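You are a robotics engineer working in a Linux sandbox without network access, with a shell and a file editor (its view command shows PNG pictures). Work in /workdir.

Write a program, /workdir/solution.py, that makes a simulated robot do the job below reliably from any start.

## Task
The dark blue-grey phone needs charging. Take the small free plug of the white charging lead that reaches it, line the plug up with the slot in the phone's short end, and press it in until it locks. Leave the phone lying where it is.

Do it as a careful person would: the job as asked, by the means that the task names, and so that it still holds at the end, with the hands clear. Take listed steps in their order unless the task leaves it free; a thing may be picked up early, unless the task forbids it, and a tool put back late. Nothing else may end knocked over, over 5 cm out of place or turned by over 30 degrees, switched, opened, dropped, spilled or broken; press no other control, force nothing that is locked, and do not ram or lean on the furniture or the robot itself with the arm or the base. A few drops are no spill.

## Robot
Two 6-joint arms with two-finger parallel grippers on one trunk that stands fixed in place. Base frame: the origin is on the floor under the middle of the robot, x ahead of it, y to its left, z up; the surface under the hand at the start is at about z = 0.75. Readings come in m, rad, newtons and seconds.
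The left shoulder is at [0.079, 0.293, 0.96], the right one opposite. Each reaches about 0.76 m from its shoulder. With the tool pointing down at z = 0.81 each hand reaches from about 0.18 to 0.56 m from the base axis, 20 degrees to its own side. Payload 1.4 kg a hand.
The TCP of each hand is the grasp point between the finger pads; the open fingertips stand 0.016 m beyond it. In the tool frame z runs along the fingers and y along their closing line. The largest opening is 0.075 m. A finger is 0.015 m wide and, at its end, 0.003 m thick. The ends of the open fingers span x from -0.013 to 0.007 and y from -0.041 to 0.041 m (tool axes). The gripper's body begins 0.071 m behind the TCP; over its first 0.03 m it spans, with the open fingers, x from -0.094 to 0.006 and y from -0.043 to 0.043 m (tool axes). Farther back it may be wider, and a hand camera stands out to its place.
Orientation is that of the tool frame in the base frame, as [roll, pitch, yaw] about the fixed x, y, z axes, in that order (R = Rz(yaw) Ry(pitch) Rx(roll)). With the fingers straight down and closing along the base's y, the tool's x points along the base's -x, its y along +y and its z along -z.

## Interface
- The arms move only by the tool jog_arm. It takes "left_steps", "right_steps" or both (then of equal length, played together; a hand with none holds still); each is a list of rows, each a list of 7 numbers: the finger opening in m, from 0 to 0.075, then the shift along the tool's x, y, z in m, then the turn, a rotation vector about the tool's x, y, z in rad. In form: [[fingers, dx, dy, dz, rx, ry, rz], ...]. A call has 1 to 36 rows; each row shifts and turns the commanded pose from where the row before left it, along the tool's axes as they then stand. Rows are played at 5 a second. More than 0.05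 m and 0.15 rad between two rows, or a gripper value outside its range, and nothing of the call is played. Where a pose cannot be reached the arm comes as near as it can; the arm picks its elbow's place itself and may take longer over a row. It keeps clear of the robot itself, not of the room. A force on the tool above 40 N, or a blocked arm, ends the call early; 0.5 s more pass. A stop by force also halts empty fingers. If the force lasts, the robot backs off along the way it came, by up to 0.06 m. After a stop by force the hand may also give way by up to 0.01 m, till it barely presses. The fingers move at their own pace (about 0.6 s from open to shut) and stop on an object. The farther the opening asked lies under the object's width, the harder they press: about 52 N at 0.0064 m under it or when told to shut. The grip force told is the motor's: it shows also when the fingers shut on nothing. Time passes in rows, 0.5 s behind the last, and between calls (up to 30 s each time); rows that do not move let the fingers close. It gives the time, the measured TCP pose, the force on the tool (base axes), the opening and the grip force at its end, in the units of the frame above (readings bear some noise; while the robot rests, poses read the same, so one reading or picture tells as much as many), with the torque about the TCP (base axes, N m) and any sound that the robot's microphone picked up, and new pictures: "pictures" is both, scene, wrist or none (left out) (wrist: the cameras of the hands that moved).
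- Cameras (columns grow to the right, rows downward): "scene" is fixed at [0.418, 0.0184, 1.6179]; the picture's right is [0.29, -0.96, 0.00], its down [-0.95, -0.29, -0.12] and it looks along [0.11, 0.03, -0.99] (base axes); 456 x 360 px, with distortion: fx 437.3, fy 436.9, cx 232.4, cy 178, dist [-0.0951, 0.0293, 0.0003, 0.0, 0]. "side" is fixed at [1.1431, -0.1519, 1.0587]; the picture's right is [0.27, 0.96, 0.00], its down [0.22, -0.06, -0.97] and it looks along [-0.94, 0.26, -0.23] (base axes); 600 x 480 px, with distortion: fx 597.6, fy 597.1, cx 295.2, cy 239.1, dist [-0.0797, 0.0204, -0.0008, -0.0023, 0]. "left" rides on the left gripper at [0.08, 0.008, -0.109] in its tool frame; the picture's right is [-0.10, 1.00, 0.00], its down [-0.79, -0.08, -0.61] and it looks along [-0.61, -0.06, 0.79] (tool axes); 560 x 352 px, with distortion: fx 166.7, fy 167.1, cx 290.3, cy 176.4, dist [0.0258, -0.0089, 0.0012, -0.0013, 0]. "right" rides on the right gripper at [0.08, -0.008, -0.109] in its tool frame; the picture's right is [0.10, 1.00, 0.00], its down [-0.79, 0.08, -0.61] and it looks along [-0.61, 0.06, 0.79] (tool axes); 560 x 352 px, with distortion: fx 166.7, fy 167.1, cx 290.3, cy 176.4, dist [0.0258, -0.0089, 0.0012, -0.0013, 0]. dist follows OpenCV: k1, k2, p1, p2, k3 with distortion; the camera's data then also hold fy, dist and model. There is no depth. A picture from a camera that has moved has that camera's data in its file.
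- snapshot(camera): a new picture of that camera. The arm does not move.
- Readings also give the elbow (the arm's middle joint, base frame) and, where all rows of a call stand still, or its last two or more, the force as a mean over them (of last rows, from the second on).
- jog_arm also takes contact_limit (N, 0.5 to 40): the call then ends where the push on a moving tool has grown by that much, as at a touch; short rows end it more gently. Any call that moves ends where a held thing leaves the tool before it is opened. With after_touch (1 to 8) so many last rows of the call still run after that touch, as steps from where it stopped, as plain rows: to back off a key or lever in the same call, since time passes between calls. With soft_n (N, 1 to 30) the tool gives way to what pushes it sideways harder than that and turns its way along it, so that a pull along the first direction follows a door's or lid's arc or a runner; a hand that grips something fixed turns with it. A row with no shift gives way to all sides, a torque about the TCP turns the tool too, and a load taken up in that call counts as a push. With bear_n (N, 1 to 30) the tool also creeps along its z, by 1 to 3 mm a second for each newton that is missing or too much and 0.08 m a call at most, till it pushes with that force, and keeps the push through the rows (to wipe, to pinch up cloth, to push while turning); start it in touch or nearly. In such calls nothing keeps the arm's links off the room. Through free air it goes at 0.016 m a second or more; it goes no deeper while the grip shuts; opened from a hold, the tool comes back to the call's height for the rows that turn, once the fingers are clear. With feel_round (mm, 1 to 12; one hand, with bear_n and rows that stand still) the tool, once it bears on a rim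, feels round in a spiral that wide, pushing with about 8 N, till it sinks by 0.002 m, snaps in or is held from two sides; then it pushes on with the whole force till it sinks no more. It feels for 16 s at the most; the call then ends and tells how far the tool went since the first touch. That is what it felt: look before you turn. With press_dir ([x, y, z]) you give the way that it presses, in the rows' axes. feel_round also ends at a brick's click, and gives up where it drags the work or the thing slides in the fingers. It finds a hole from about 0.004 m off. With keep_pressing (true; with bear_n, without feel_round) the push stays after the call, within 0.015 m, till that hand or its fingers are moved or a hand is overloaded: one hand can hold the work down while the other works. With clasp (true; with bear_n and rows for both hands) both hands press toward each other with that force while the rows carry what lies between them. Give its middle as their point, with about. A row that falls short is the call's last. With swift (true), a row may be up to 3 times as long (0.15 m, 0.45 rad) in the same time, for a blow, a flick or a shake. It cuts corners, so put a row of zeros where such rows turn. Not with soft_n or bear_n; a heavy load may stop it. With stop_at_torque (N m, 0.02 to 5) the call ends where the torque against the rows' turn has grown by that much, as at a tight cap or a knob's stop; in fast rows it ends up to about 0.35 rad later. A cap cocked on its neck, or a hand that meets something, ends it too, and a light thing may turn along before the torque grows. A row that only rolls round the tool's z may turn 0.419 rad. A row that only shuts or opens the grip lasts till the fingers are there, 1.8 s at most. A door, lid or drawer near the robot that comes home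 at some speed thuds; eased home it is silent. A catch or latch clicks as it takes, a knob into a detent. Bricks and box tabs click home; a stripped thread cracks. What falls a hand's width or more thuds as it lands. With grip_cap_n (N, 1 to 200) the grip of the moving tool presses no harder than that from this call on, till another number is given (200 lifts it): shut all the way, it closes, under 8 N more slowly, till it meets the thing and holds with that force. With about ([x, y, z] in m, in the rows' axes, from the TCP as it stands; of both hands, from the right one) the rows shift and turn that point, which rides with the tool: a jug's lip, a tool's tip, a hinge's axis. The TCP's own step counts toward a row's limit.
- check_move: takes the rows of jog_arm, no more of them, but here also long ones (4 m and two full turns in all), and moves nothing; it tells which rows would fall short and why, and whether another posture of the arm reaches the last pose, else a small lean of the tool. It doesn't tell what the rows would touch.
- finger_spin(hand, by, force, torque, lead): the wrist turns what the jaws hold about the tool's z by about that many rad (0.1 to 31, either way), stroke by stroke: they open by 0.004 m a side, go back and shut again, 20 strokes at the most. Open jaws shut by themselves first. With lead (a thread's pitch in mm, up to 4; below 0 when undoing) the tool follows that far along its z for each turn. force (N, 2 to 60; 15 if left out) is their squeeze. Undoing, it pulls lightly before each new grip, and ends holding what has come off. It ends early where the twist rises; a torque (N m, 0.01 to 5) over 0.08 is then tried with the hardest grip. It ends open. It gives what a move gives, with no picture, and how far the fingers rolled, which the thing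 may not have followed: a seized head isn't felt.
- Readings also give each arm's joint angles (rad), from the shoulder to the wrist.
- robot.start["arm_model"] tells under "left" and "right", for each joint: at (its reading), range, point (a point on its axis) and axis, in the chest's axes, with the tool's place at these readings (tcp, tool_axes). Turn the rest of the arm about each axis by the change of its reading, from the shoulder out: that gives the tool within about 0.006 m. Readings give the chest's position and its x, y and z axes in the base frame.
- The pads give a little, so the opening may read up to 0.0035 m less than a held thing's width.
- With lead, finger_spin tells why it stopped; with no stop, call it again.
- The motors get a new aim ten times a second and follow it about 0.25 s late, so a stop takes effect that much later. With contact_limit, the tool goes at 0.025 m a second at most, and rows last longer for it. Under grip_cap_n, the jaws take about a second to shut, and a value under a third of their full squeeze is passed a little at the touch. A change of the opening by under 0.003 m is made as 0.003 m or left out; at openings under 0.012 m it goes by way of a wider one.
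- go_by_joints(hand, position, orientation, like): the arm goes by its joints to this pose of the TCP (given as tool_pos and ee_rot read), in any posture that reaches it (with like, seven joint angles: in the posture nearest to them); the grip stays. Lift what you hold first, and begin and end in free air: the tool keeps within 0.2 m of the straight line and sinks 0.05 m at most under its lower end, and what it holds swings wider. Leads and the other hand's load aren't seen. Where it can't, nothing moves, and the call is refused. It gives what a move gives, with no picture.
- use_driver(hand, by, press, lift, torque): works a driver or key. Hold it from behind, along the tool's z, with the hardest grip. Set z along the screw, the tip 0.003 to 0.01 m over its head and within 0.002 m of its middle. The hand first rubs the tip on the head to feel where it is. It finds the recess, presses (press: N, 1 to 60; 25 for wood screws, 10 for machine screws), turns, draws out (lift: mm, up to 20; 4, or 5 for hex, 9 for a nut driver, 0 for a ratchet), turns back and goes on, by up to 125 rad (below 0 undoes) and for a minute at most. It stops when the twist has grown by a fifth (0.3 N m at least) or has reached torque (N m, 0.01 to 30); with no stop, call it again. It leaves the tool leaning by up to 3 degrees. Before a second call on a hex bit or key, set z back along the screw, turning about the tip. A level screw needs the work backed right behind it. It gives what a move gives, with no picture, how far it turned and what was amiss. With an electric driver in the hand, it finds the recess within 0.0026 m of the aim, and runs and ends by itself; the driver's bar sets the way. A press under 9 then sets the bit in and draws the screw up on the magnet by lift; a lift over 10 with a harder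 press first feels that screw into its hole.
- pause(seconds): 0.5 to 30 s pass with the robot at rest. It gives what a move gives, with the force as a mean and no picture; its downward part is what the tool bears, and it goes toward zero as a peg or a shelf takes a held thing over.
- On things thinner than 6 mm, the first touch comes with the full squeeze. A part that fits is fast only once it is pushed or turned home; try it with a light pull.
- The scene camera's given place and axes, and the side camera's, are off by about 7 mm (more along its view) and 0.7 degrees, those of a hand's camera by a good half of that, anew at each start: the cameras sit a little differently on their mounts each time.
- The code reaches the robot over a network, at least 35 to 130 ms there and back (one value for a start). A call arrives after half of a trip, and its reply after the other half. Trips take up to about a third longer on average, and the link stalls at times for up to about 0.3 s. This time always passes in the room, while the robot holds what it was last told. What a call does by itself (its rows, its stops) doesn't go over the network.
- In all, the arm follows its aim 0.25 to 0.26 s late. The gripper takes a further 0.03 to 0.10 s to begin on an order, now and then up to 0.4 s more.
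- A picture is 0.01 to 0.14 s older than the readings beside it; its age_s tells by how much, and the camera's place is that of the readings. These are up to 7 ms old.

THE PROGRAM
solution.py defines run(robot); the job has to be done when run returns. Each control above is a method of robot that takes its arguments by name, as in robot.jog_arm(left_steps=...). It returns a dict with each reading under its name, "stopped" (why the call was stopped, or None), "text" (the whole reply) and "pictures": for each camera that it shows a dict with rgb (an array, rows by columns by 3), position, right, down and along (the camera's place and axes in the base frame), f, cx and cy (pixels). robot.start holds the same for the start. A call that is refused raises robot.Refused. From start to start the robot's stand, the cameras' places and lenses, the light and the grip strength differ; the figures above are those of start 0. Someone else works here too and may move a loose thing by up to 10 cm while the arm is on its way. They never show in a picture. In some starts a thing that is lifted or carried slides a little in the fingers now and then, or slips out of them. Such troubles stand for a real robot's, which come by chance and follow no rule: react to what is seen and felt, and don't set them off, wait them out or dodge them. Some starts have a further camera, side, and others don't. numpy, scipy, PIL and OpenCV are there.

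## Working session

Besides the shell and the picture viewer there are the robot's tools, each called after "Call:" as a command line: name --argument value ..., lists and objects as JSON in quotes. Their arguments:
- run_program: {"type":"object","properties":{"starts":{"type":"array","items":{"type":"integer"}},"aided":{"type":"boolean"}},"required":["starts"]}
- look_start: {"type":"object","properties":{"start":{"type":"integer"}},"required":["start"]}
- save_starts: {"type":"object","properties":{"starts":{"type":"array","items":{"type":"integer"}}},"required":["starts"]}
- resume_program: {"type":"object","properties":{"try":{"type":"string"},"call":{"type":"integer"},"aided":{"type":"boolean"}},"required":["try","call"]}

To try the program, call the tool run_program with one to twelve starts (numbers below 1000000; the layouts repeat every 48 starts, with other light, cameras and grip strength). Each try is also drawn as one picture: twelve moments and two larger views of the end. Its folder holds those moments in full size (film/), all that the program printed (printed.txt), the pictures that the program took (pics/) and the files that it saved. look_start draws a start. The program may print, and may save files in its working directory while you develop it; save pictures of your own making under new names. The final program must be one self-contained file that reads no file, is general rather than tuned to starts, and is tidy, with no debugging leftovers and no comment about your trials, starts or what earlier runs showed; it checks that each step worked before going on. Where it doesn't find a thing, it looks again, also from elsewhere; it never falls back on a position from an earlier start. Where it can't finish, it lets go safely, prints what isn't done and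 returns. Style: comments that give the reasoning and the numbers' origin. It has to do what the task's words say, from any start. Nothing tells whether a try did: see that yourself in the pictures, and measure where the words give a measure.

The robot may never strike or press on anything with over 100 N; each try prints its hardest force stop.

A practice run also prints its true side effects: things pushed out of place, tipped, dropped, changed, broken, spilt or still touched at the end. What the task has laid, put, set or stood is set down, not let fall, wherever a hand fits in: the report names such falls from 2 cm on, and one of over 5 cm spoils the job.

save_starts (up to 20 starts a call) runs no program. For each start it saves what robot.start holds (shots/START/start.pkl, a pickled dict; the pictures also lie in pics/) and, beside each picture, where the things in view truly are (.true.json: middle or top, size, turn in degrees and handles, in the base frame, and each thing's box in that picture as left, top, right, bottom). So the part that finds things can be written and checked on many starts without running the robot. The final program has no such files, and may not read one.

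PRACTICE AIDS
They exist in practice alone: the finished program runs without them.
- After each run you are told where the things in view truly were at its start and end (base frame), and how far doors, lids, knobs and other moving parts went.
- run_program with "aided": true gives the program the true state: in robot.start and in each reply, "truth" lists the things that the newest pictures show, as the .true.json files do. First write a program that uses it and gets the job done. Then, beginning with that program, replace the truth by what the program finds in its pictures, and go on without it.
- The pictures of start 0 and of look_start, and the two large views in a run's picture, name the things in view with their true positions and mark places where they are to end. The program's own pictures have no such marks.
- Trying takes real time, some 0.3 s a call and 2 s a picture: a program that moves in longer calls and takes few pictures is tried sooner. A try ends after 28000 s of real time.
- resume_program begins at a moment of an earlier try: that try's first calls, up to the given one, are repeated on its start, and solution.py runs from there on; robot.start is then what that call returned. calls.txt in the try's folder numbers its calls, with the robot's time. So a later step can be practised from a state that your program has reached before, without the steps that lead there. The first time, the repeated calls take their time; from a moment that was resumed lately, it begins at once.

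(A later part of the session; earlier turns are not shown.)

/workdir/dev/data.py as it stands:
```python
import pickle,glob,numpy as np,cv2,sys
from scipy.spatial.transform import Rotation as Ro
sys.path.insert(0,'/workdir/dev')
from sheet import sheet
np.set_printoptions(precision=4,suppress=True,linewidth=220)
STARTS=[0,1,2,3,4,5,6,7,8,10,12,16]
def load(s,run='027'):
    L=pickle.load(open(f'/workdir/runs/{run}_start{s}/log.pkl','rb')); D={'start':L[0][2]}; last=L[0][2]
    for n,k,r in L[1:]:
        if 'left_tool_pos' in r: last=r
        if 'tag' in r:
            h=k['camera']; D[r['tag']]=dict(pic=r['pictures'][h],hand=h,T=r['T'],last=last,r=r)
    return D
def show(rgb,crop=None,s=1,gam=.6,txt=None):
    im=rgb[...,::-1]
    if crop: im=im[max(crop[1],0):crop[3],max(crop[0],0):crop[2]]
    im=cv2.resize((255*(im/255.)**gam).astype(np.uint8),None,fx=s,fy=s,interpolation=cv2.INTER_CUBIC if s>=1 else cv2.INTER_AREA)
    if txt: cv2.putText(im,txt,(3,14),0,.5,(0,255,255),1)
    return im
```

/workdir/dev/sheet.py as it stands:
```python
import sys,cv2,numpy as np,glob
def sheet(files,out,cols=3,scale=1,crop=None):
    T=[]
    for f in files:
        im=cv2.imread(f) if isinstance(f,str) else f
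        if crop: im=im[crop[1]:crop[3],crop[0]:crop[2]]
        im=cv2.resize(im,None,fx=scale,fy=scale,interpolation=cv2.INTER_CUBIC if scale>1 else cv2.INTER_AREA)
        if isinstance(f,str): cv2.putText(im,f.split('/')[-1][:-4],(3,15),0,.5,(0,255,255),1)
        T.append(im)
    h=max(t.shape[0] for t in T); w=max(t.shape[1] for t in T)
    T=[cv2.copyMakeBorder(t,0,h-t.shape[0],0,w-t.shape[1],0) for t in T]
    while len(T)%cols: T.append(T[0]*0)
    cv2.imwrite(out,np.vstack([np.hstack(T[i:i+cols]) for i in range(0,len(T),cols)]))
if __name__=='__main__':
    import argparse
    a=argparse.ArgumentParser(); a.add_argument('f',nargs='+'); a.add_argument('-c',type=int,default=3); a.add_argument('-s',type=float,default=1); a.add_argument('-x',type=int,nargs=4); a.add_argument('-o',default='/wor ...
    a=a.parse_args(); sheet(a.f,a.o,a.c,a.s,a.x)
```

```bash
cd /workdir
cat > dev/v1.py <<'E'
import sys; sys.path.insert(0,'/workdir/dev')
from data import *
def turn(v): return cv2.Rodrigues(np.asarray(v,float))[0]
def pose(p,R):
    T=np.eye(4); T[:3,:3]=R; T[:3,3]=p; return T
def nudge(x): return pose(x[:3],turn(x[3:6]))
def carry(T,P): return np.asarray(P)@T[:3,:3].T+T[:3,3]
inv=np.linalg.inv
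def sample(im,u):
    u=np.asarray(u,np.float32); sh=u.shape[:-1]; u=u.reshape(-1,u.shape[-2],2)
    return cv2.remap(im,u,None,cv2.INTER_LINEAR,borderMode=cv2.BORDER_REPLICATE).reshape(*sh,-1)
class View:
    def __init__(s,pic):
        s.pic=pic; s.rgb=pic['rgb'].astype(np.float32)+4
        s.pose=pose(pic['position'],np.array([pic['right'],pic['down'],pic['along']]).T)
        s.free=np.ones(s.rgb.shape[:2],np.float32); s.free[:3]=s.free[-3:]=0; s.free[:,:3]=s.free[:,-3:]=0
    def project(s,cam,P):
        c=s.pic; X=carry(inv(cam),P); z=np.maximum(X[...,2],.005)
        x,y=np.clip(X[...,0]/z,-2.2,2.2),np.clip(X[...,1]/z,-2.2,2.2); r=np.minimum(x*x+y*y,4); k1,k2,p1,p2,k3=c.get('dist',np.zeros(5))
        g=1+k1*r+k2*r*r+k3*r**3
        return np.stack([c['f']*(x*g+2*p1*x*y+p2*(r+2*x*x))+c['cx'],c.get('fy',c['f'])*(y*g+p1*(r+2*y*y)+2*p2*x*y)+c['cy']],-1)
def stations(P,U,step=3):
    S=[];N=[]
    for a,b,u,v in zip(P[:-1],P[1:],U[:-1],U[1:]):
        d=v-u; l=np.linalg.norm(d)
        n=int(np.clip(round(l/step),l>.8,40))
        for k in range(n): S.append(a+(b-a)*(k+.5)/n); N.append([d[1]/l,-d[0]/l])
    return np.array(S),np.array(N)
def rounded(L,W,r,rings):
    P=[]
    for inset,z in rings:
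        for k,(sx,sy) in enumerate([(1,1),(-1,1),(-1,-1),(1,-1)]):
            for a in np.radians(np.linspace(0,90,6)+90*k):
                P.append([sx*(L/2-r)+(r-inset)*np.cos(a),sy*(W/2-r)+(r-inset)*np.sin(a),z])
    return np.array(P)
PHONE=rounded(.146,.072,.0095,[(.0018,0.0003),(0,.002),(0,.0065),(.002,.0085)])
def phone_outline(view,cam,P=None):
    P=PHONE if P is None else P
    U=view.project(cam,P); h=cv2.convexHull(U.astype(np.float32),returnPoints=False)[:,0]; h=np.r_[h,h[0]]
    S,N=stations(P[h],U[h])
    return S,N,S[:,2]<.005
FING=np.array([(6,7.2,-9.9),(6,5.3,.7),(6,3.4,11.1),(6,2.8,14.2),(6,1.7,15.3),(5.4,.2,15),(1.4,0,15.2),(-3.9,0,15.2),(-6.8,0,13.1),(-11.5,0,7.6),(-18,0,.2)])/1e3
def finger_outline(view,cam,w):
    S=[];N=[]
    for sg in(1,-1):
        P=((FING+[0,w/2,0])*[1,sg,1])[::-sg]; a,b=stations(P,view.project(cam,P),2); S.append(a);N.append(b)
    S=np.vstack(S); return S,np.vstack(N),np.ones(len(S),bool)
def strength(light,blue,dark):
    return np.where(dark,light+blue,np.maximum(np.abs(light)*.7+blue*2,0))
def fit(view,outline,cam_of,x0,cov,seed=0,dbg=None):
    rng=np.random.default_rng(seed); n=len(x0); Lc=np.linalg.cholesky(cov); z=np.zeros(n)
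    def lin(z):
        cam=cam_of(x0+Lc@z); S,N,dark=outline(view,cam); U=view.project(cam,S)
        J=np.stack([(view.project(cam_of(x0+Lc@(z+e*.01)),S)-U)/.01 for e in np.eye(n)],-1)
        return U,N,dark,J
    lg=np.log(view.rgb+8); F=np.dstack([lg.mean(2),lg[...,0]-lg[...,2]]); C=np.eye(n)*1.3**2
    for blur,cnt in ((3,4000),(2.2,1500),(1.5,1000)):
        U,N,dark,J=lin(z); B=cv2.GaussianBlur(F,(0,0),blur); gy,gx=np.gradient(B,axis=(0,1)); G=np.dstack([gx,gy])*blur*2.5*view.free[...,None]
        dz=rng.multivariate_normal(np.zeros(n),C,cnt); dz[0]=0
        g=sample(G,U+np.einsum('man,kn->kma',J,dz)); d=g[...,:2]*N[:,:1]+g[...,2:]*N[:,1:]
        sc=np.tanh(strength(d[...,0],d[...,1],dark)/.35).mean(1)-.004*((z+dz)**2).sum(1)
        best=dz[np.argmax(sc)]; z=z+best
        H=np.einsum('man,mak->nk',J,J)/len(U); C=inv(np.eye(n)+H/(blur*.8)**2)
    for reach in (4,3,2,1.5,1.5):
        U,N,dark,J=lin(z); t=np.arange(-reach-1,reach+1.01,.25); T=N[:,::-1]*[1,-1]
        pr=np.mean([sample(view.rgb,U[:,None]+N[:,None]*t[:,None]+k*T[:,None]) for k in(-1,0,1)],0); pr=pr/(pr.mean(1,keepdims=True)+8)
        d=pr[:,8:]-pr[:,:-8]; t=t[4:-4]; s=strength(d.mean(2),d[...,0]-d[...,2],dark[:,None])
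        top=s.max(1); wt=np.maximum(s-.7*top[:,None],0)*(np.abs(t-t[s.argmax(1)][:,None])<1.1); off=(wt@t)/(wt.sum(1)+1e-9)
        seen=sample(view.free,U)[:,0]>.9; w0=np.clip((top-.04)/.15,0,1)*seen
        A=np.einsum('ma,man->mn',N,J); dz=np.zeros(n)
        for k in range(4):
            r=off-A@dz; w=w0*np.maximum(1-(r/(reach*(1.2-.15*k)))**2,0)**2
            H=A.T@(A*w[:,None])/.7**2+np.eye(n); dz=np.linalg.solve(H,A.T@(w*off)/.7**2-z)
        z=z+dz
    good=(w0>.25)&(np.abs(r)<.8)
    if dbg is not None: dbg.update(U=U+J@dz,N=N,r=r,good=good,seen=seen,z=z,dark=dark,top=top)
    return x0+Lc@z,Lc@inv(H)@Lc.T,good.sum()/max(seen.sum(),1)
def overlay(view,dbg,txt='',size=(400,260)):
    U=dbg['U']; h,w=view.rgb.shape[:2]; Uc=np.clip(U,0,[w,h]); lo=np.maximum(Uc.min(0)-12,0).astype(int); hi=np.minimum(Uc.max(0)+12,[w,h]).astype(int)
    s=min(size[0]/(hi[0]-lo[0]),size[1]/(hi[1]-lo[1])); im=show(view.pic['rgb'],(*lo,*hi),s,txt=txt)
    for u,g,se in zip(U,dbg['good'],dbg['seen']):
        cv2.circle(im,tuple((((u-lo+.5)*s-.5)*16).astype(int)),16,(0,255,0) if g else (0,0,255) if se else (255,0,0),-1,cv2.LINE_AA,4)
    return im
def tool_of(r,h): return pose(r[h+'_tool_pos'],Ro.from_euler('xyz',r[h+'_ee_rot']).as_matrix())
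MCOV=np.diag([.004,.004,.004,.006,.006,.006])**2
def hide_fingers(view,mount,w):
    m=np.zeros(view.free.shape,np.uint8)
    for sg in(1,-1):
        P=(np.r_[[(.006,.03,-.06)],FING,[(-.04,0,-.03)]]+[0,w/2,0])*[1,sg,1]; cv2.fillPoly(m,[view.project(mount,P).round().astype(np.int32)],1)
    m[205:]=1; view.free*=1-cv2.dilate(m,np.ones((7,7),np.uint8))
if __name__=='__main__':
    T=[];R={}
    for s in STARTS:
        D=load(s)
        for h,tags in(('left',('L0','L4','L6')),('right',('R0','R1','R4'))):
            o=[]
            for t in tags:
                d=D[t]; v=View(d['pic']); M=inv(tool_of(d['last'],h))@v.pose; dbg={}; w=d['last'][h+'_width']
                x,C,q=fit(v,lambda v,c:finger_outline(v,c,w),lambda x:M@nudge(x),np.zeros(6),MCOV,dbg=dbg)
                o.append(f"{t} {(x*1e3).round(1)} {q:.2f}")
                if t in('L0','R0'): T.append(overlay(v,dbg,f'{s}{t}',(300,150)))
            print(s,*o)
    sheet(T,'view/a.png',6)
E
time python3 dev/v1.py
```

```text
0 L0 [ 0.1  1.6  5.5 -1.4  0.3  2.7] 1.00 L4 [ 2.1  2.4  4.4 -1.2  0.7  2.1] 1.00 L6 [ 1.6  1.5  4.5 -1.4  0.4  0.3] 1.00
0 R0 [ 3.6  1.5  3.5 -0.8  2.5  5.2] 0.98 R1 [ 3.4  1.3  4.4 -1.4  2.9  2.9] 1.00 R4 [ 4.8 -0.1  5.2 -0.4  2.4 -0.1] 0.83
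1 L0 [-5.4 -0.4 -4.8 -1.2 -1.3  2.1] 1.00 L4 [-6.4 -0.1 -5.2 -0.5 -2.1  4.7] 0.95 L6 [-6.7  0.2 -5.8 -0.2 -1.9  5.3] 1.00
1 R0 [-2.5  1.   0.3 -1.9  0.1  3.1] 1.00 R1 [-2.8  1.   1.3 -1.3  0.8  2.1] 1.00 R4 [-2.6  1.3 -0.3 -0.7 -1.7 -2.9] 0.89
2 L0 [-0.9  1.9  5.  -1.4  0.8  4.9] 1.00 L4 [-1.9  1.9  5.  -1.   0.4  6.4] 1.00 L6 [-2.   2.4  5.6 -1.4  0.1  6.7] 1.00
2 R0 [ 0.2 -1.1  1.8  0.4 -0.1 -1.5] 1.00 R1 [-0.1 -1.3  2.9  0.1  0.2 -1. ] 1.00 R4 [ 0.4 -1.2  3.7 -0.2  0.  -1.4] 0.88
3 L0 [-1.1 -2.7 -1.9 -0.3 -0.4 -0.9] 1.00 L4 [-0.5 -2.7 -3.3 -0.3 -0.4 -0.6] 1.00 L6 [-0.5 -2.8 -3.   0.1 -0.3 -1.1] 1.00
3 R0 [ 3.4 -0.2 -2.7 -0.8  2.6  4. ] 1.00 R1 [ 3.2 -0.3 -1.5 -1.4  4.   2.1] 1.00 R4 [ 3.2 -0.9  2.  -0.2  3.7  0.8] 0.95
4 L0 [ 3.7  2.9  1.2 -1.2  1.1 -6.2] 1.00 L4 [ 4.8  3.1  1.9 -1.3  1.7 -4.7] 1.00 L6 [ 4.9  3.   2.  -1.3  1.9 -4.9] 1.00
4 R0 [ 1.9  5.7  6.6 -2.8  2.3  1.3] 1.00 R1 [ 0.6  5.2  6.4 -2.6  3.1  1.5] 1.00 R4 [ 1.7  5.3  5.5 -1.9  3.6 -0.8] 0.88
5 L0 [-3.7 -0.2 -1.6 -0.6 -0.5 -1.7] 1.00 L4 [-5.2  0.3 -2.4 -0.7 -0.4 -1.3] 1.00 L6 [-4.   1.2 -2.6 -1.6 -0.4  1.7] 1.00
5 R0 [ 0.6  0.   3.  -0.5  0.7  0.7] 1.00 R1 [-0.1 -0.1  3.5 -0.9  2.9  0.1] 0.97 R4 [ 0.6 -0.4  5.5 -1.   0.6 -0.8] 0.84
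6 L0 [ 4.7 -4.3 -5.8  0.8  1.9 -1.2] 1.00 L4 [ 3.5 -3.8 -4.8  0.3  0.5 -1.5] 0.94 L6 [ 3.6 -3.2 -4.7  0.8  0.3 -1.4] 1.00
6 R0 [ 3.4 -0.7  5.3 -1.6  2.9  4. ] 1.00 R1 [ 3.4 -0.8  5.9 -1.4  3.7  3.1] 1.00 R4 [ 3.7 -0.1  3.9 -1.   2.7 -0.7] 0.91
7 L0 [ 2.3 -5.2 -5.1  1.4  1.2  2. ] 1.00 L4 [ 2.9 -3.7 -6.4  0.8  2.7  1.5] 0.72 L6 [ 2.5 -5.5 -7.   1.2  1.7  2.1] 1.00
7 R0 [-3.8  2.2 -1.8 -1.5 -1.1  3.6] 1.00 R1 [-3.9  1.8 -1.4 -1.  -0.3  0.9] 0.98 R4 [-4.1  1.9 -0.5 -0.7 -2.9 -0.4] 0.93
8 L0 [ 0.3  2.3 -2.7 -2.1 -0.1 -2.6] 1.00 L4 [-1.5  2.8 -2.6 -1.9 -0.7 -1.5] 1.00 L6 [-1.4  2.7 -2.8 -2.  -0.5 -1.8] 0.98
8 R0 [ 3.9  0.9 -7.6 -1.1  1.7  0.5] 0.98 R1 [ 3.7  0.9 -7.1 -0.8  2.3  0.1] 1.00 R4 [ 4.3 -2.8  0.1  1.4 -0.6  2.1] 0.54
10 L0 [-3.8 -6.   4.9  2.1  0.3  2. ] 0.98 L4 [-2.  -5.6  4.7  1.8  0.9  2.3] 0.95 L6 [-2.2 -5.9  4.7  2.   0.2  1.9] 0.97
10 R0 [-5.6 -1.9  1.4 -0.1 -1.3 -2.6] 1.00 R1 [-5.2 -2.2  2.2 -0.  -0.8  0.7] 0.84 R4 [-4.9 -1.7  0.5  0.4 -4.7 -0.7] 0.77
12 L0 [ 4.8 -0.2  2.1 -1.2  0.8 -3.7] 1.00 L4 [ 4.4  0.8  2.1 -1.3  0.9 -1.5] 0.97 L6 [ 4.1  0.1  2.5 -1.6  0.8 -2.5] 1.00
12 R0 [ 1.1 -5.   0.9  1.1  2.   0.2] 1.00 R1 [ 0.9 -5.4  1.5  1.1  2.5  1.7] 0.82 R4 [ 0.9 -5.5  4.9  1.4  2.5 -0.9] 0.86
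16 L0 [-1.   3.8  2.  -2.3  0.1 -1.3] 1.00 L4 [ 1.3  3.2  1.4 -2.   0.3  1.2] 0.98 L6 [ 0.9  3.5  1.6 -1.9  0.6  0.7] 1.00
16 R0 [ 3.1 -3.  -8.4  0.2  1.6 -3. ] 1.00 R1 [ 3.2 -3.3 -7.2  0.2  2.6  1.6] 0.75 R4 [ 2.7 -4.4  0.2  1.2  3.4 -2.2] 0.89
real	0m4.099s
user	0m3.879s
sys	0m0.468s
```

View /workdir/view/a.png

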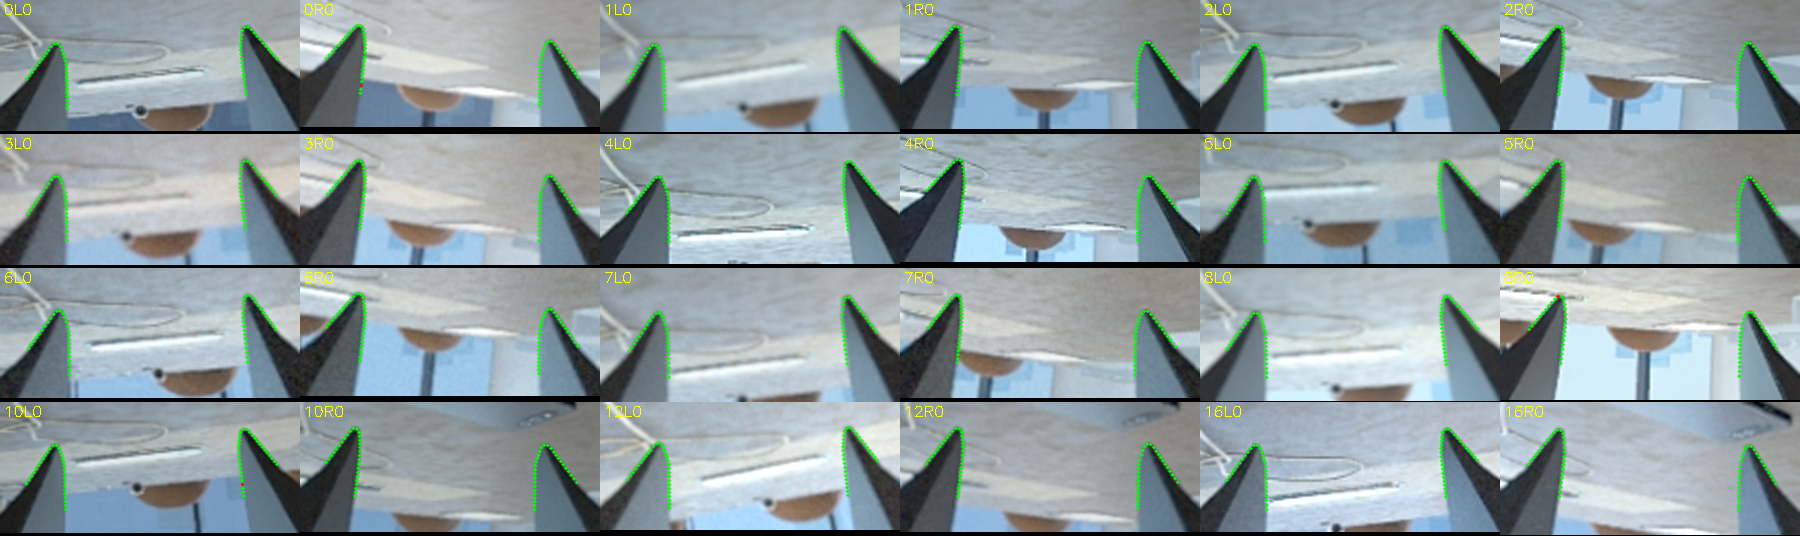

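```bash
cd /workdir; cat > dev/t1.py <<'E'
from v1 import *
for s in (0,1,8,10):
    D=load(s)
    for h,tags in(('left',('L0','L1','L4','L5','L6')),('right',('R0','R1'))):
        for t in tags:
            d=D[t]; v=View(d['pic']); M=inv(tool_of(d['last'],h))@v.pose; w=d['last'][h+'_width']
            x,C,q=fit(v,lambda v,c:finger_outline(v,c,w),lambda x:M@nudge(x),np.zeros(6),MCOV); M2=M@nudge(x)
            print(s,t,'M',(M[:3,3]*1e3).round(1),(Ro.from_matrix(M[:3,:3]).as_euler('xyz',degrees=True)).round(2),'fit',(M2[:3,3]*1e3).round(1),'tip in cam',(carry(inv(M2),[.005,0,.016])*1e3).round(1),w)
E
cd dev; python3 t1.py
```

```text
0 L0 M [  80.3    8.3 -110.6] [-37.83  -0.02  95.54] fit [  75.8    7.9 -107.2] tip in cam [ -1.1 -19.5 140.9] 0.075
0 L1 M [  80.9    8.9 -110.4] [-37.83  -0.04  95.57] fit [  75.7    8.1 -106.9] tip in cam [ -1.1 -19.4 140.7] 0.04
0 L4 M [  80.4    6.5 -109.2] [-37.81  -0.07  95.67] fit [  75.6    8.2 -107.2] tip in cam [ -1.1 -19.6 140.9] 0.0747
0 L5 M [  80.1    7.  -110.3] [-37.7   -0.    95.63] fit [  75.4    8.  -107.4] tip in cam [ -1.1 -19.6 140.9] 0.0747
0 L6 M [  79.7    6.9 -109.8] [-37.83   0.04  95.74] fit [  75.6    8.1 -107.2] tip in cam [ -1.1 -19.6 140.9] 0.0747
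0 R0 M [  80.8   -7.3 -108.7] [-37.82  -0.12  84.41] fit [  77.8   -3.3 -106.9] tip in cam [ -4.  -17.9 141.7] 0.075
0 R1 M [  81.    -7.5 -108.8] [-37.81   0.02  84.35] fit [  77.6   -3.7 -106.2] tip in cam [ -4.  -17.7 141. ] 0.04
1 L0 M [  79.4    7.1 -109.8] [-37.6   -0.04  95.62] fit [  83.1    2.1 -113.4] tip in cam [  5.8 -17.4 150.1] 0.075
1 L1 M [  79.7    7.  -109.6] [-37.68   0.    95.57] fit [  82.8    2.2 -112.1] tip in cam [  5.7 -17.  148.8] 0.0399
1 L4 M [  79.3    8.2 -109.3] [-37.74  -0.09  95.49] fit [  83.1    2.2 -113.3] tip in cam [  5.8 -17.6 149.9] 0.0747
1 L5 M [  79.3    8.2 -109.2] [-37.7   -0.13  95.51] fit [  83.     2.3 -113.4] tip in cam [  5.8 -17.6 150. ] 0.0747
1 L6 M [  79.2    8.5 -108.8] [-37.79  -0.15  95.51] fit [  83.3    2.3 -113.5] tip in cam [  5.8 -17.7 150.2] 0.0747
1 R0 M [  80.3   -8.2 -109.2] [-37.54   0.01  84.46] fit [  79.1  -10.6 -109.6] tip in cam [  3.3 -17.6 145.1] 0.075
1 R1 M [  80.7   -8.  -109.1] [-37.63   0.    84.43] fit [  78.8  -10.6 -108.8] tip in cam [  3.3 -17.3 144.3] 0.0399
8 L0 M [  79.3    6.6 -109.1] [-37.84   0.14  95.63] fit [  79.1    6.9 -112.7] tip in cam [  0.2 -20.4 147.2] 0.0751
8 L1 M [  78.6    6.9 -109.4] [-37.72  -0.01  95.71] fit [  78.4    7.3 -111.4] tip in cam [  0.2 -19.9 145.8] 0.04
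8 L4 M [  78.9    8.7 -109.3] [-37.6    0.01  95.63] fit [  78.4    7.2 -113.1] tip in cam [  0.2 -20.6 147.2] 0.0748
8 L5 M [  79.5    9.  -108.9] [-37.61   0.04  95.61] fit [  78.5    7.2 -113. ] tip in cam [  0.2 -20.5 147.2] 0.0748
8 L6 M [  78.7    8.5 -109.2] [-37.61   0.02  95.63] fit [  78.5    7.1 -113.1] tip in cam [  0.2 -20.6 147.3] 0.0748
8 R0 M [  80.7   -8.3 -108.6] [-37.82   0.11  84.41] fit [  85.    -4.9 -115.2] tip in cam [ -3.5 -17.3 152.7] 0.0751
8 R1 M [  80.8   -7.8 -108.1] [-37.86  -0.03  84.47] fit [  84.7   -4.5 -114.3] tip in cam [ -3.5 -17.1 151.8] 0.04
10 L0 M [  80.1    8.6 -110.3] [-37.71   0.04  95.6 ] fit [  82.2    5.  -102.7] tip in cam [  2.4 -11.1 141.2] 0.075
10 L1 M [  80.2    8.8 -110.1] [-37.73  -0.02  95.65] fit [  82.1    5.1 -102.1] tip in cam [  2.5 -11.  140.7] 0.04
10 L4 M [  80.5    7.1 -109.8] [-37.73  -0.07  95.63] fit [  82.2    5.2 -102.7] tip in cam [  2.4 -11.2 141.2] 0.0747
10 L5 M [  80.1    7.3 -110. ] [-37.65  -0.05  95.62] fit [  82.     5.2 -102.7] tip in cam [  2.4 -11.2 141.1] 0.0747
10 L6 M [  80.1    7.  -110. ] [-37.7    0.08  95.59] fit [  82.2    4.9 -102.7] tip in cam [  2.4 -11.2 141.2] 0.0747
10 R0 M [  80.6   -7.2 -109.1] [-37.75   0.    84.45] fit [  80.8  -12.9 -106.8] tip in cam [  5.7 -14.6 144. ] 0.075
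10 R1 M [  80.7   -7.8 -109. ] [-37.74   0.04  84.4 ] fit [  80.6  -13.  -105.9] tip in cam [  5.5 -14.1 143.2] 0.04
```

```bash
cd /workdir; cat > dev/t2.py <<'E'
from v1 import *
import sys
TIP=np.array([.005,0,.016])
def phone_T(t): return pose([*t['centre'][:2],.75],turn([0,0,np.radians(t['yaw']+270)]))
def mount(D,h):
    d=D['L0' if h=='left' else 'R0']; v=View(d['pic']); M=inv(tool_of(d['last'],h))@v.pose; w=d['last'][h+'_width']
    x,C,q=fit(v,lambda v,c:finger_outline(v,c,w),lambda x:M@nudge(x),np.zeros(6),MCOV); return M@nudge(x)
def pnp(d,M,x0=np.zeros(6),cov=np.diag([.012,.012,.008,.05,.05,.05])**2,outline=phone_outline):
    h=d['hand']; v=View(d['pic']); hide_fingers(v,M,d['last'][h+'_width']); Tt=tool_of(d['last'],h); tip=carry(Tt,TIP); Pi=inv(phone_T(d['T']['phone'])); dbg={}
    cam=lambda x:Pi@pose(tip,np.eye(3))@nudge(x)@pose(-tip,np.eye(3))@Tt@M
    x,C,q=fit(v,outline,cam,x0,cov,dbg=dbg)
    return x,C,q,v,dbg
if __name__=='__main__':
    T=[]; tags=sys.argv[1].split(',')
    for s in STARTS:
        D=load(s); M={h:mount(D,h) for h in('left','right')}; o=[]
        for t in tags:
            d=D[t]; x,C,q,v,dbg=pnp(d,M[d['hand']]); T.append(overlay(v,dbg,f'{s}{t} {q:.2f}',(300,190)))
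            o.append(f"{t} "+' '.join(f'{a:5.1f}' for a in np.r_[x[:3]*1e3,np.degrees(x[3:])])+f" q{q:.2f}")
        print(f'{s:2}',' | '.join(o))
    print(np.sqrt(np.diag(C))*[1e3,1e3,1e3,57,57,57])
    sheet(T,'../view/a.png',6)
E
cd dev; time python3 t2.py L4,L5,L6
```

```text
 0 L4  -0.3   1.0  -3.0   1.1  -0.7  -0.1 q0.93 | L5  -0.1   1.4  -1.6   1.3  -0.8   0.1 q0.98 | L6  -0.4   1.0  -1.6   1.3  -0.8  -0.2 q0.98
 1 L4   4.1   0.4  -1.0  -0.1  -3.6  -3.4 q0.97 | L5   3.9   1.2  -0.0   0.1  -3.6  -3.4 q0.97 | L6   4.1   2.0  -0.3   0.2  -3.7  -3.4 q0.98
 2 L4  -0.1  -1.2  -2.1   1.1  -1.9  -0.8 q0.91 | L5   0.5  -0.2  -1.8   1.6  -1.8  -0.7 q0.99 | L6   0.3   0.6  -1.2   1.6  -1.7  -0.8 q0.97
 3 L4  -0.5   5.5  -2.0   1.7   0.9   1.6 q0.95 | L5  -0.7   6.1  -2.0   1.7   0.5   1.5 q0.98 | L6  -0.6   6.6  -1.6   2.0   0.5   1.9 q0.94
 4 L4  -0.7   8.7  -2.5   0.3   3.6   1.8 q0.99 | L5  -0.9   9.5  -1.7   0.4   3.7   1.9 q0.98 | L6  -1.1  10.2  -1.9   0.4   3.9   1.8 q0.97
 5 L4  -3.8   2.2  -1.7   2.0  -0.2   2.8 q0.97 | L5  -4.2   2.2  -0.6   2.1  -0.3   2.6 q0.97 | L6  -4.4   1.2  -1.4   2.1  -0.2   2.3 q0.99
 6 L4   1.2   4.4   0.5  -0.2  -1.0  -0.7 q0.99 | L5   0.7   4.4   0.8  -0.1  -1.0  -0.8 q0.98 | L6   0.9   4.2   0.4  -0.2  -0.8  -0.9 q0.97
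 7 L4 -28.7  17.8 -25.0   2.9   8.5  -0.2 q0.98 | L5  -7.9  13.3  -7.1   2.0   4.6   0.3 q0.97 | L6  -7.5  13.0  -6.2   2.2   4.5   0.8 q1.00
 8 L4  -0.0   5.1   0.2  -0.5   0.9   0.5 q0.94 | L5  -0.0   5.7   1.1  -0.0   1.1   0.3 q0.95 | L6  -0.1   5.8   0.8  -0.3   0.6   0.4 q0.88
10 L4   0.8  -0.8  -0.8   0.5  -3.4  -1.3 q0.91 | L5   0.8  -0.7   0.3   0.8  -3.4  -1.3 q0.99 | L6   0.9  -0.9   0.9   0.7  -3.6  -0.9 q0.99
12 L4   5.1  -4.0  -4.7   2.6  -5.4  -4.6 q0.96 | L5   6.3  -4.3  -3.5   2.3  -5.5  -4.9 q0.96 | L6   5.9  -4.6  -3.4   2.5  -5.4  -4.7 q0.96
16 L4   1.0   6.2  -6.3   1.6   1.3   0.5 q0.97 | L5   0.9   7.6  -6.0   1.8   1.3   0.9 q0.98 | L6   0.6   7.1  -5.7   1.7   1.2   0.5 q0.98
[0.1982 0.5844 0.2803 0.1487 0.2641 0.2319]
real	0m3.592s
user	0m3.531s
sys	0m0.364s
```

View /workdir/view/a.png

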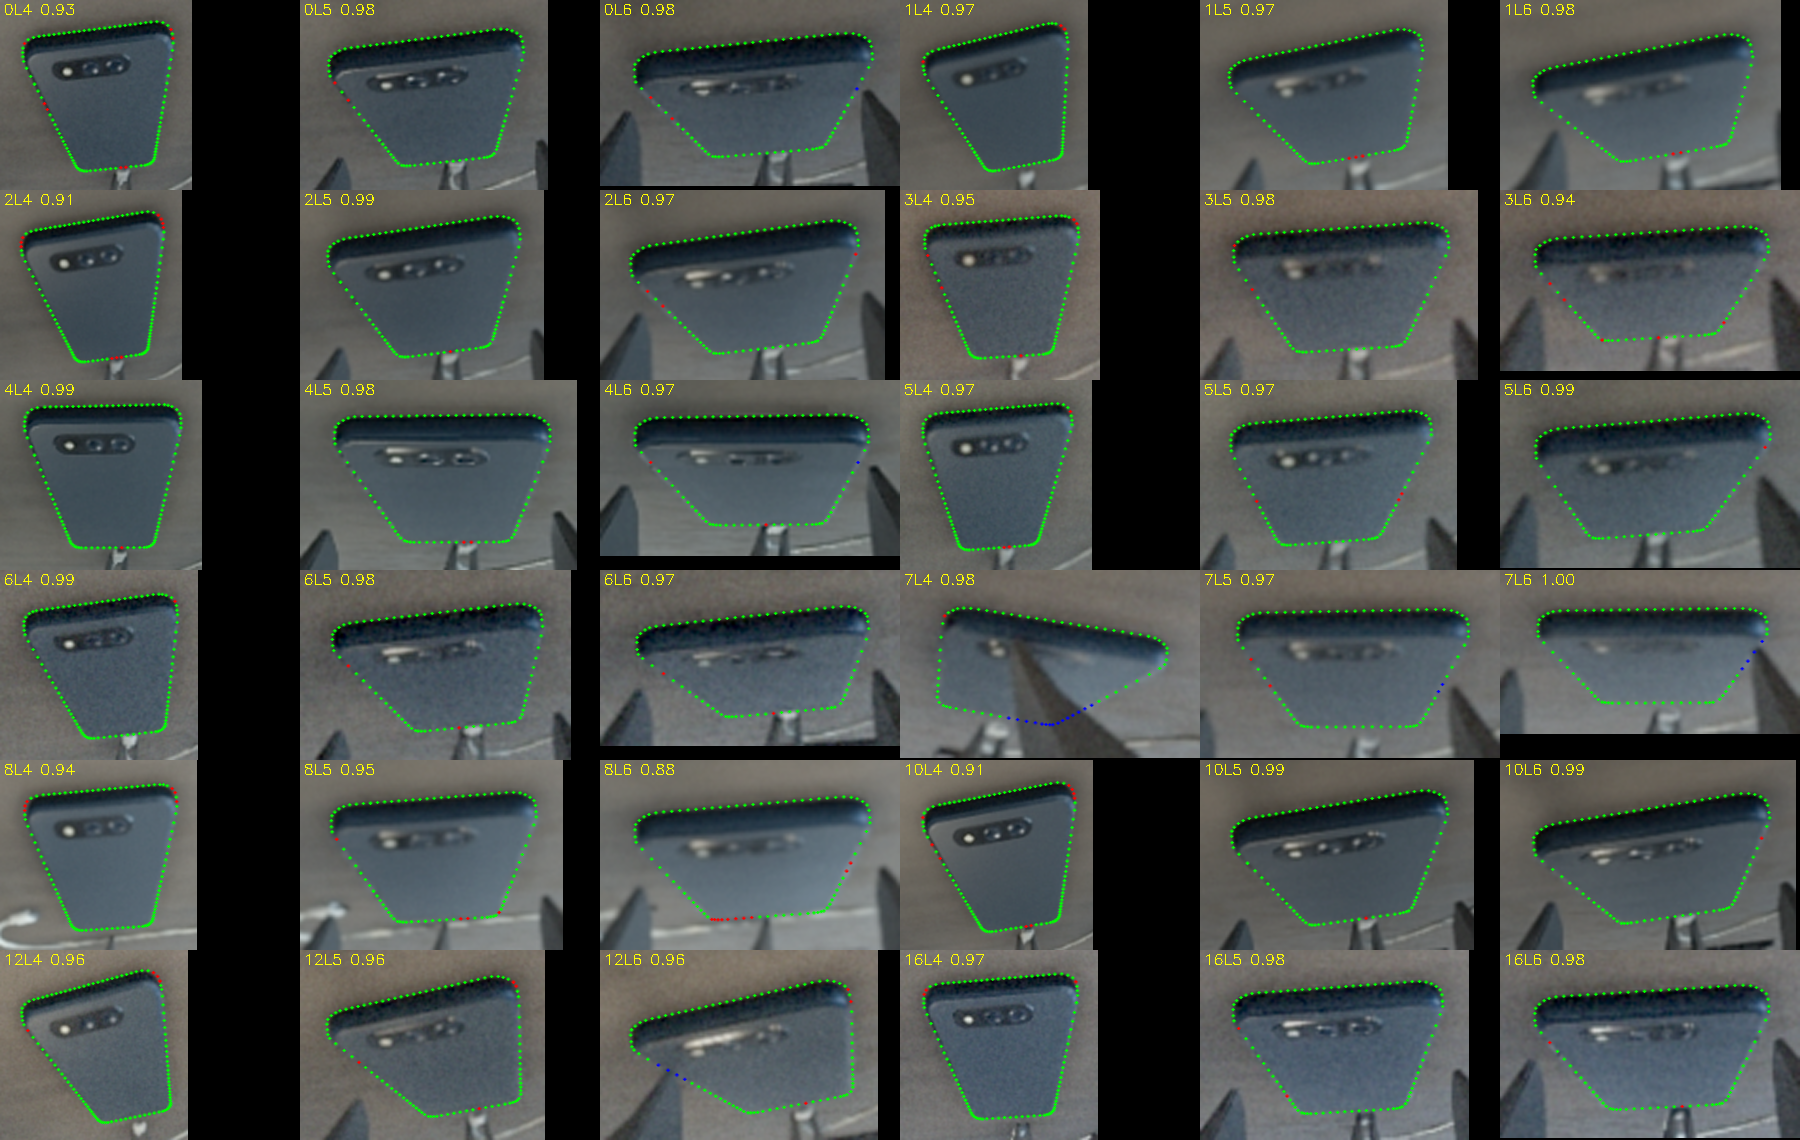

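```bash
cd /workdir/dev; python3 t2.py R4,R5,R6; cp ../view/a.png ../view/b.png;  python3 t2.py L0,L1,L2; python3 t2.py R0,R1,R2
```

```text
 0 R4   3.0   1.1   2.1  -0.9  -3.3   1.9 q0.99 | R5   1.3   2.4   1.1  -0.9  -2.8   2.6 q1.00 | R6  18.3  -2.1  -3.8   9.4  -3.0  -0.8 q0.62
 1 R4  -5.8  -3.8  -0.5   0.7   4.0  -5.3 q0.94 | R5 -10.4   0.1  -1.2   1.5   2.1  -9.3 q0.83 | R6  -7.0  -3.7   0.8   0.5   3.7  -4.8 q0.87
 2 R4  -2.0  -0.8   2.9  -0.2  -2.0  -1.4 q1.00 | R5  -2.6   1.3   3.4  -0.1  -1.9  -0.8 q0.94 | R6  -3.5  -1.7   2.0   0.5   0.6  -2.3 q0.79
 3 R4   3.6  -0.6  -0.0  -1.7  -2.7   2.2 q0.96 | R5   2.4  -0.8  -1.4  -1.6  -2.4   1.9 q0.96 | R6   2.5  -1.1   0.0  -1.8  -3.1   1.5 q0.96
 4 R4  -1.8  -3.2   3.1   1.1  -0.2  -0.8 q1.00 | R5  -2.1  -0.9   3.5   1.3  -0.2   0.1 q0.94 | R6  -1.6  -2.5   4.3   1.2  -1.2  -0.5 q0.92
 5 R4   1.8   0.2  -0.8  -1.5  -2.1   0.8 q0.99 | R5   0.5   1.5   0.0  -1.5  -1.7   1.8 q0.96 | R6  -2.3   2.6  -2.9   0.2   1.5  -1.9 q0.81
 6 R4  -1.2   0.5   7.1   0.2  -4.3   0.6 q0.94 | R5  -3.1   1.7   7.7   0.4  -5.0   0.3 q0.96 | R6  -3.1   5.0   6.9   0.9  -5.6   0.1 q0.88
 7 R4   1.4  -0.3   1.1  -0.8  -2.7   1.3 q0.97 | R5   0.3   1.8   1.3  -0.5  -2.6   1.4 q0.96 | R6   0.8  -2.3  -4.0  12.5  -5.7   0.4 q0.81
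 8 R4  -4.1   2.0  13.2   2.0  -4.6  -1.4 q0.97 | R5  -4.7   2.1  14.0   2.0  -4.8  -0.8 q0.98 | R6  -6.9   1.0   9.5   9.7  -5.4  -3.6 q0.97
10 R4  -2.3  -9.2  -7.2  -1.0   4.2  -1.5 q1.00 | R5  -4.3  -8.1  -7.5   0.0   4.2  -1.3 q0.93 | R6  -3.5  -8.4  -6.3  -0.6   4.7  -2.1 q0.96
12 R4  -3.4  -4.8 -10.2  -3.1   3.7  -0.8 q0.99 | R5  -5.0  -3.5 -12.1  -1.5   3.6  -0.7 q0.89 | R6  -4.1  -4.8  -9.6  -2.7   3.8  -0.7 q0.88
16 R4   0.3  -6.1  -8.9  -0.9   2.7   2.9 q0.94 | R5  -0.2  -3.5  -6.5  -1.2   3.2   3.0 q0.78 | R6  -5.8  -7.7 -10.0   7.2   1.6  -6.1 q0.97
[1.5872 3.616  0.4079 0.2248 0.4961 0.7533]
 0 L0  -5.7  11.3   3.4   0.6   0.1  -0.8 q0.92 | L1  -0.3   1.5   2.8   3.1   0.1  -0.9 q0.75 | L2   0.1   1.8  -0.4   1.3  -0.2  -0.6 q0.89
 1 L0  -4.7   3.8   0.0   3.5  -1.2  -3.5 q0.96 | L1  -1.0   3.0  -0.4   3.6  -0.6  -4.4 q0.83 | L2  -0.8   2.5  -0.0   3.7  -0.3  -4.5 q0.92
 2 L0  -2.8   9.0   2.4  -0.2  -0.3  -1.5 q0.81 | L1   0.7  10.5   5.3   1.3   0.7  -4.2 q0.45 | L2  -0.9  -0.3   2.3   1.7  -1.2  -0.2 q0.91
 3 L0  -6.2  11.6   2.9  -0.1   0.0   0.6 q0.88 | L1  -0.7   2.6  -0.7   0.8  -0.4   0.9 q0.83 | L2  -0.5   0.6   0.1   0.8  -0.2   0.6 q0.91
 4 L0  -0.8   8.9  -8.9  -0.7   2.9   1.0 q0.95 | L1   0.1   9.0  -7.9  -0.2   3.1   0.9 q0.82 | L2  -0.6   8.1  -5.5   0.2   2.7   1.1 q0.82
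 5 L0  -1.3  -1.0   3.4  -2.1  -2.2   2.8 q0.93 | L1  -3.0  -4.5  10.0   0.5  -2.6   3.3 q0.74 | L2  -1.6  -4.2   6.1  -1.1  -2.3   3.0 q0.95
 6 L0  -1.0   5.9  -3.6   0.3   0.9  -1.6 q0.90 | L1  -2.1   5.9  -0.4   1.8   0.7  -1.5 q0.78 | L2  -0.6   5.0  -1.8   1.1   1.0  -1.7 q0.89
 7 L0  -3.1  12.7 -14.9   2.5   4.3   0.1 q0.93 | L1  -2.0  12.1 -13.4   3.1   4.9  -0.2 q0.87 | L2  -1.9  12.1 -11.9   2.9   5.1  -0.4 q0.83
 8 L0  -1.5   4.2  -3.8  -0.6   0.6  -0.2 q0.95 | L1  -0.1   2.8  -2.6  -0.5   0.2  -0.9 q0.84 | L2   0.2   2.3  -1.4  -0.1   0.4  -0.7 q0.88
10 L0  -5.2   8.7   6.1   0.4  -0.8  -2.2 q0.89 | L1  -1.8  -0.3   3.8   1.3  -1.8  -1.6 q0.86 | L2  -1.7  -1.3   4.1   1.6  -1.5  -1.8 q0.96
12 L0  -1.4  11.4   2.3   4.3  -0.1  -5.3 q0.88 | L1  -0.2   1.6   0.8   6.0  -0.9  -3.7 q0.94 | L2  -3.3  12.3   2.7   6.3   0.9  -4.2 q0.72
16 L0   0.8   8.5  -8.3   2.4   1.1   0.1 q0.97 | L1  -0.6   7.1  -1.6   4.8   0.5   0.0 q0.76 | L2   1.8   7.6  -6.1   2.8   1.1  -0.2 q0.86
[0.3046 0.1878 0.2702 0.0982 0.2054 0.1128]
 0 R0  -0.2  -0.9   3.2  -1.2  -2.1   2.5 q1.00 | R1  -2.0   0.6   3.6  -1.6  -2.2   2.1 q1.00 | R2 -11.9  -2.9  -0.4  -2.0  -7.8  -0.5 q0.98
 1 R0  -1.9  -3.8   1.0   4.5   1.2  -4.0 q0.96 | R1  -3.0  -2.9   2.0   3.9   0.7  -4.5 q0.99 | R2  -4.8 -11.9  -3.8   4.7  -6.5  -1.7 q0.89
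 2 R0  -2.0   0.8   6.9   0.8  -2.2  -0.7 q0.97 | R1  -3.8   1.9   7.1   0.6  -2.4  -0.9 q0.97 | R2  -4.0   5.9   6.2   0.7  -2.8  -2.1 q0.87
 3 R0   1.2  -3.8   2.8  -2.4  -1.5   2.6 q1.00 | R1  -1.0  -1.6   2.3  -2.5  -2.1   2.3 q0.97 | R2  -2.7  -2.0   2.8  -2.9  -2.1   1.0 q0.94
 4 R0  -1.1  -1.8   2.8   2.1  -0.2   0.6 q0.98 | R1  -3.1  -0.1   3.7   1.7  -0.5   0.2 q0.96 | R2  -9.4  -7.7  -2.2   1.7 -10.2  -0.1 q0.85
 5 R0  -1.4  -1.8   3.6  -1.5  -1.5   1.0 q0.99 | R1  -2.9   0.0   3.8  -1.8  -1.8   0.8 q0.99 | R2  -4.2  -0.0   4.4  -2.2  -2.0   0.0 q0.96
 6 R0  -5.1   2.0  14.8   2.0  -4.4   1.3 q0.98 | R1  -6.0   3.7  14.9   1.4  -4.9   0.8 q0.97 | R2  -6.8   0.5   5.5   3.7 -11.3   1.8 q0.64
 7 R0   0.2  -2.6   2.5  -1.4  -1.5   2.2 q0.97 | R1  -1.9  -0.8   2.9  -1.7  -1.9   1.9 q0.99 | R2 -13.3  -9.0  -5.0  -1.8 -12.5   0.5 q0.83
 8 R0  -8.2   8.9  18.2   5.5  -3.8   0.4 q1.00 | R1 -10.0  10.6  19.1   4.9  -4.2  -0.1 q0.99 | R2 -20.1  -1.1  14.5   5.0 -10.0   1.1 q0.95
10 R0   0.6 -11.8 -10.1  -1.3   3.2  -1.2 q0.99 | R1  -0.3 -11.4 -10.4  -1.5   2.9  -1.3 q0.96 | R2  -0.3 -11.0  -7.9  -1.6   3.1  -1.6 q0.94
12 R0   1.0 -10.7 -12.1  -3.2   3.1  -0.4 q0.99 | R1  -0.6 -10.1 -11.6  -3.4   2.9  -0.6 q0.95 | R2  -1.5  -8.6  -8.0  -3.7   3.2  -1.1 q0.92
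16 R0   3.2 -16.4 -17.8  -5.3   3.6   3.1 q0.99 | R1   0.6 -16.5 -15.9  -5.6   3.5   2.6 q0.94 | R2 -10.5 -25.5 -19.1  -6.0  -6.4  -0.5 q0.91
[3.2263 2.2816 0.3762 0.1982 0.3209 1.7893]
```

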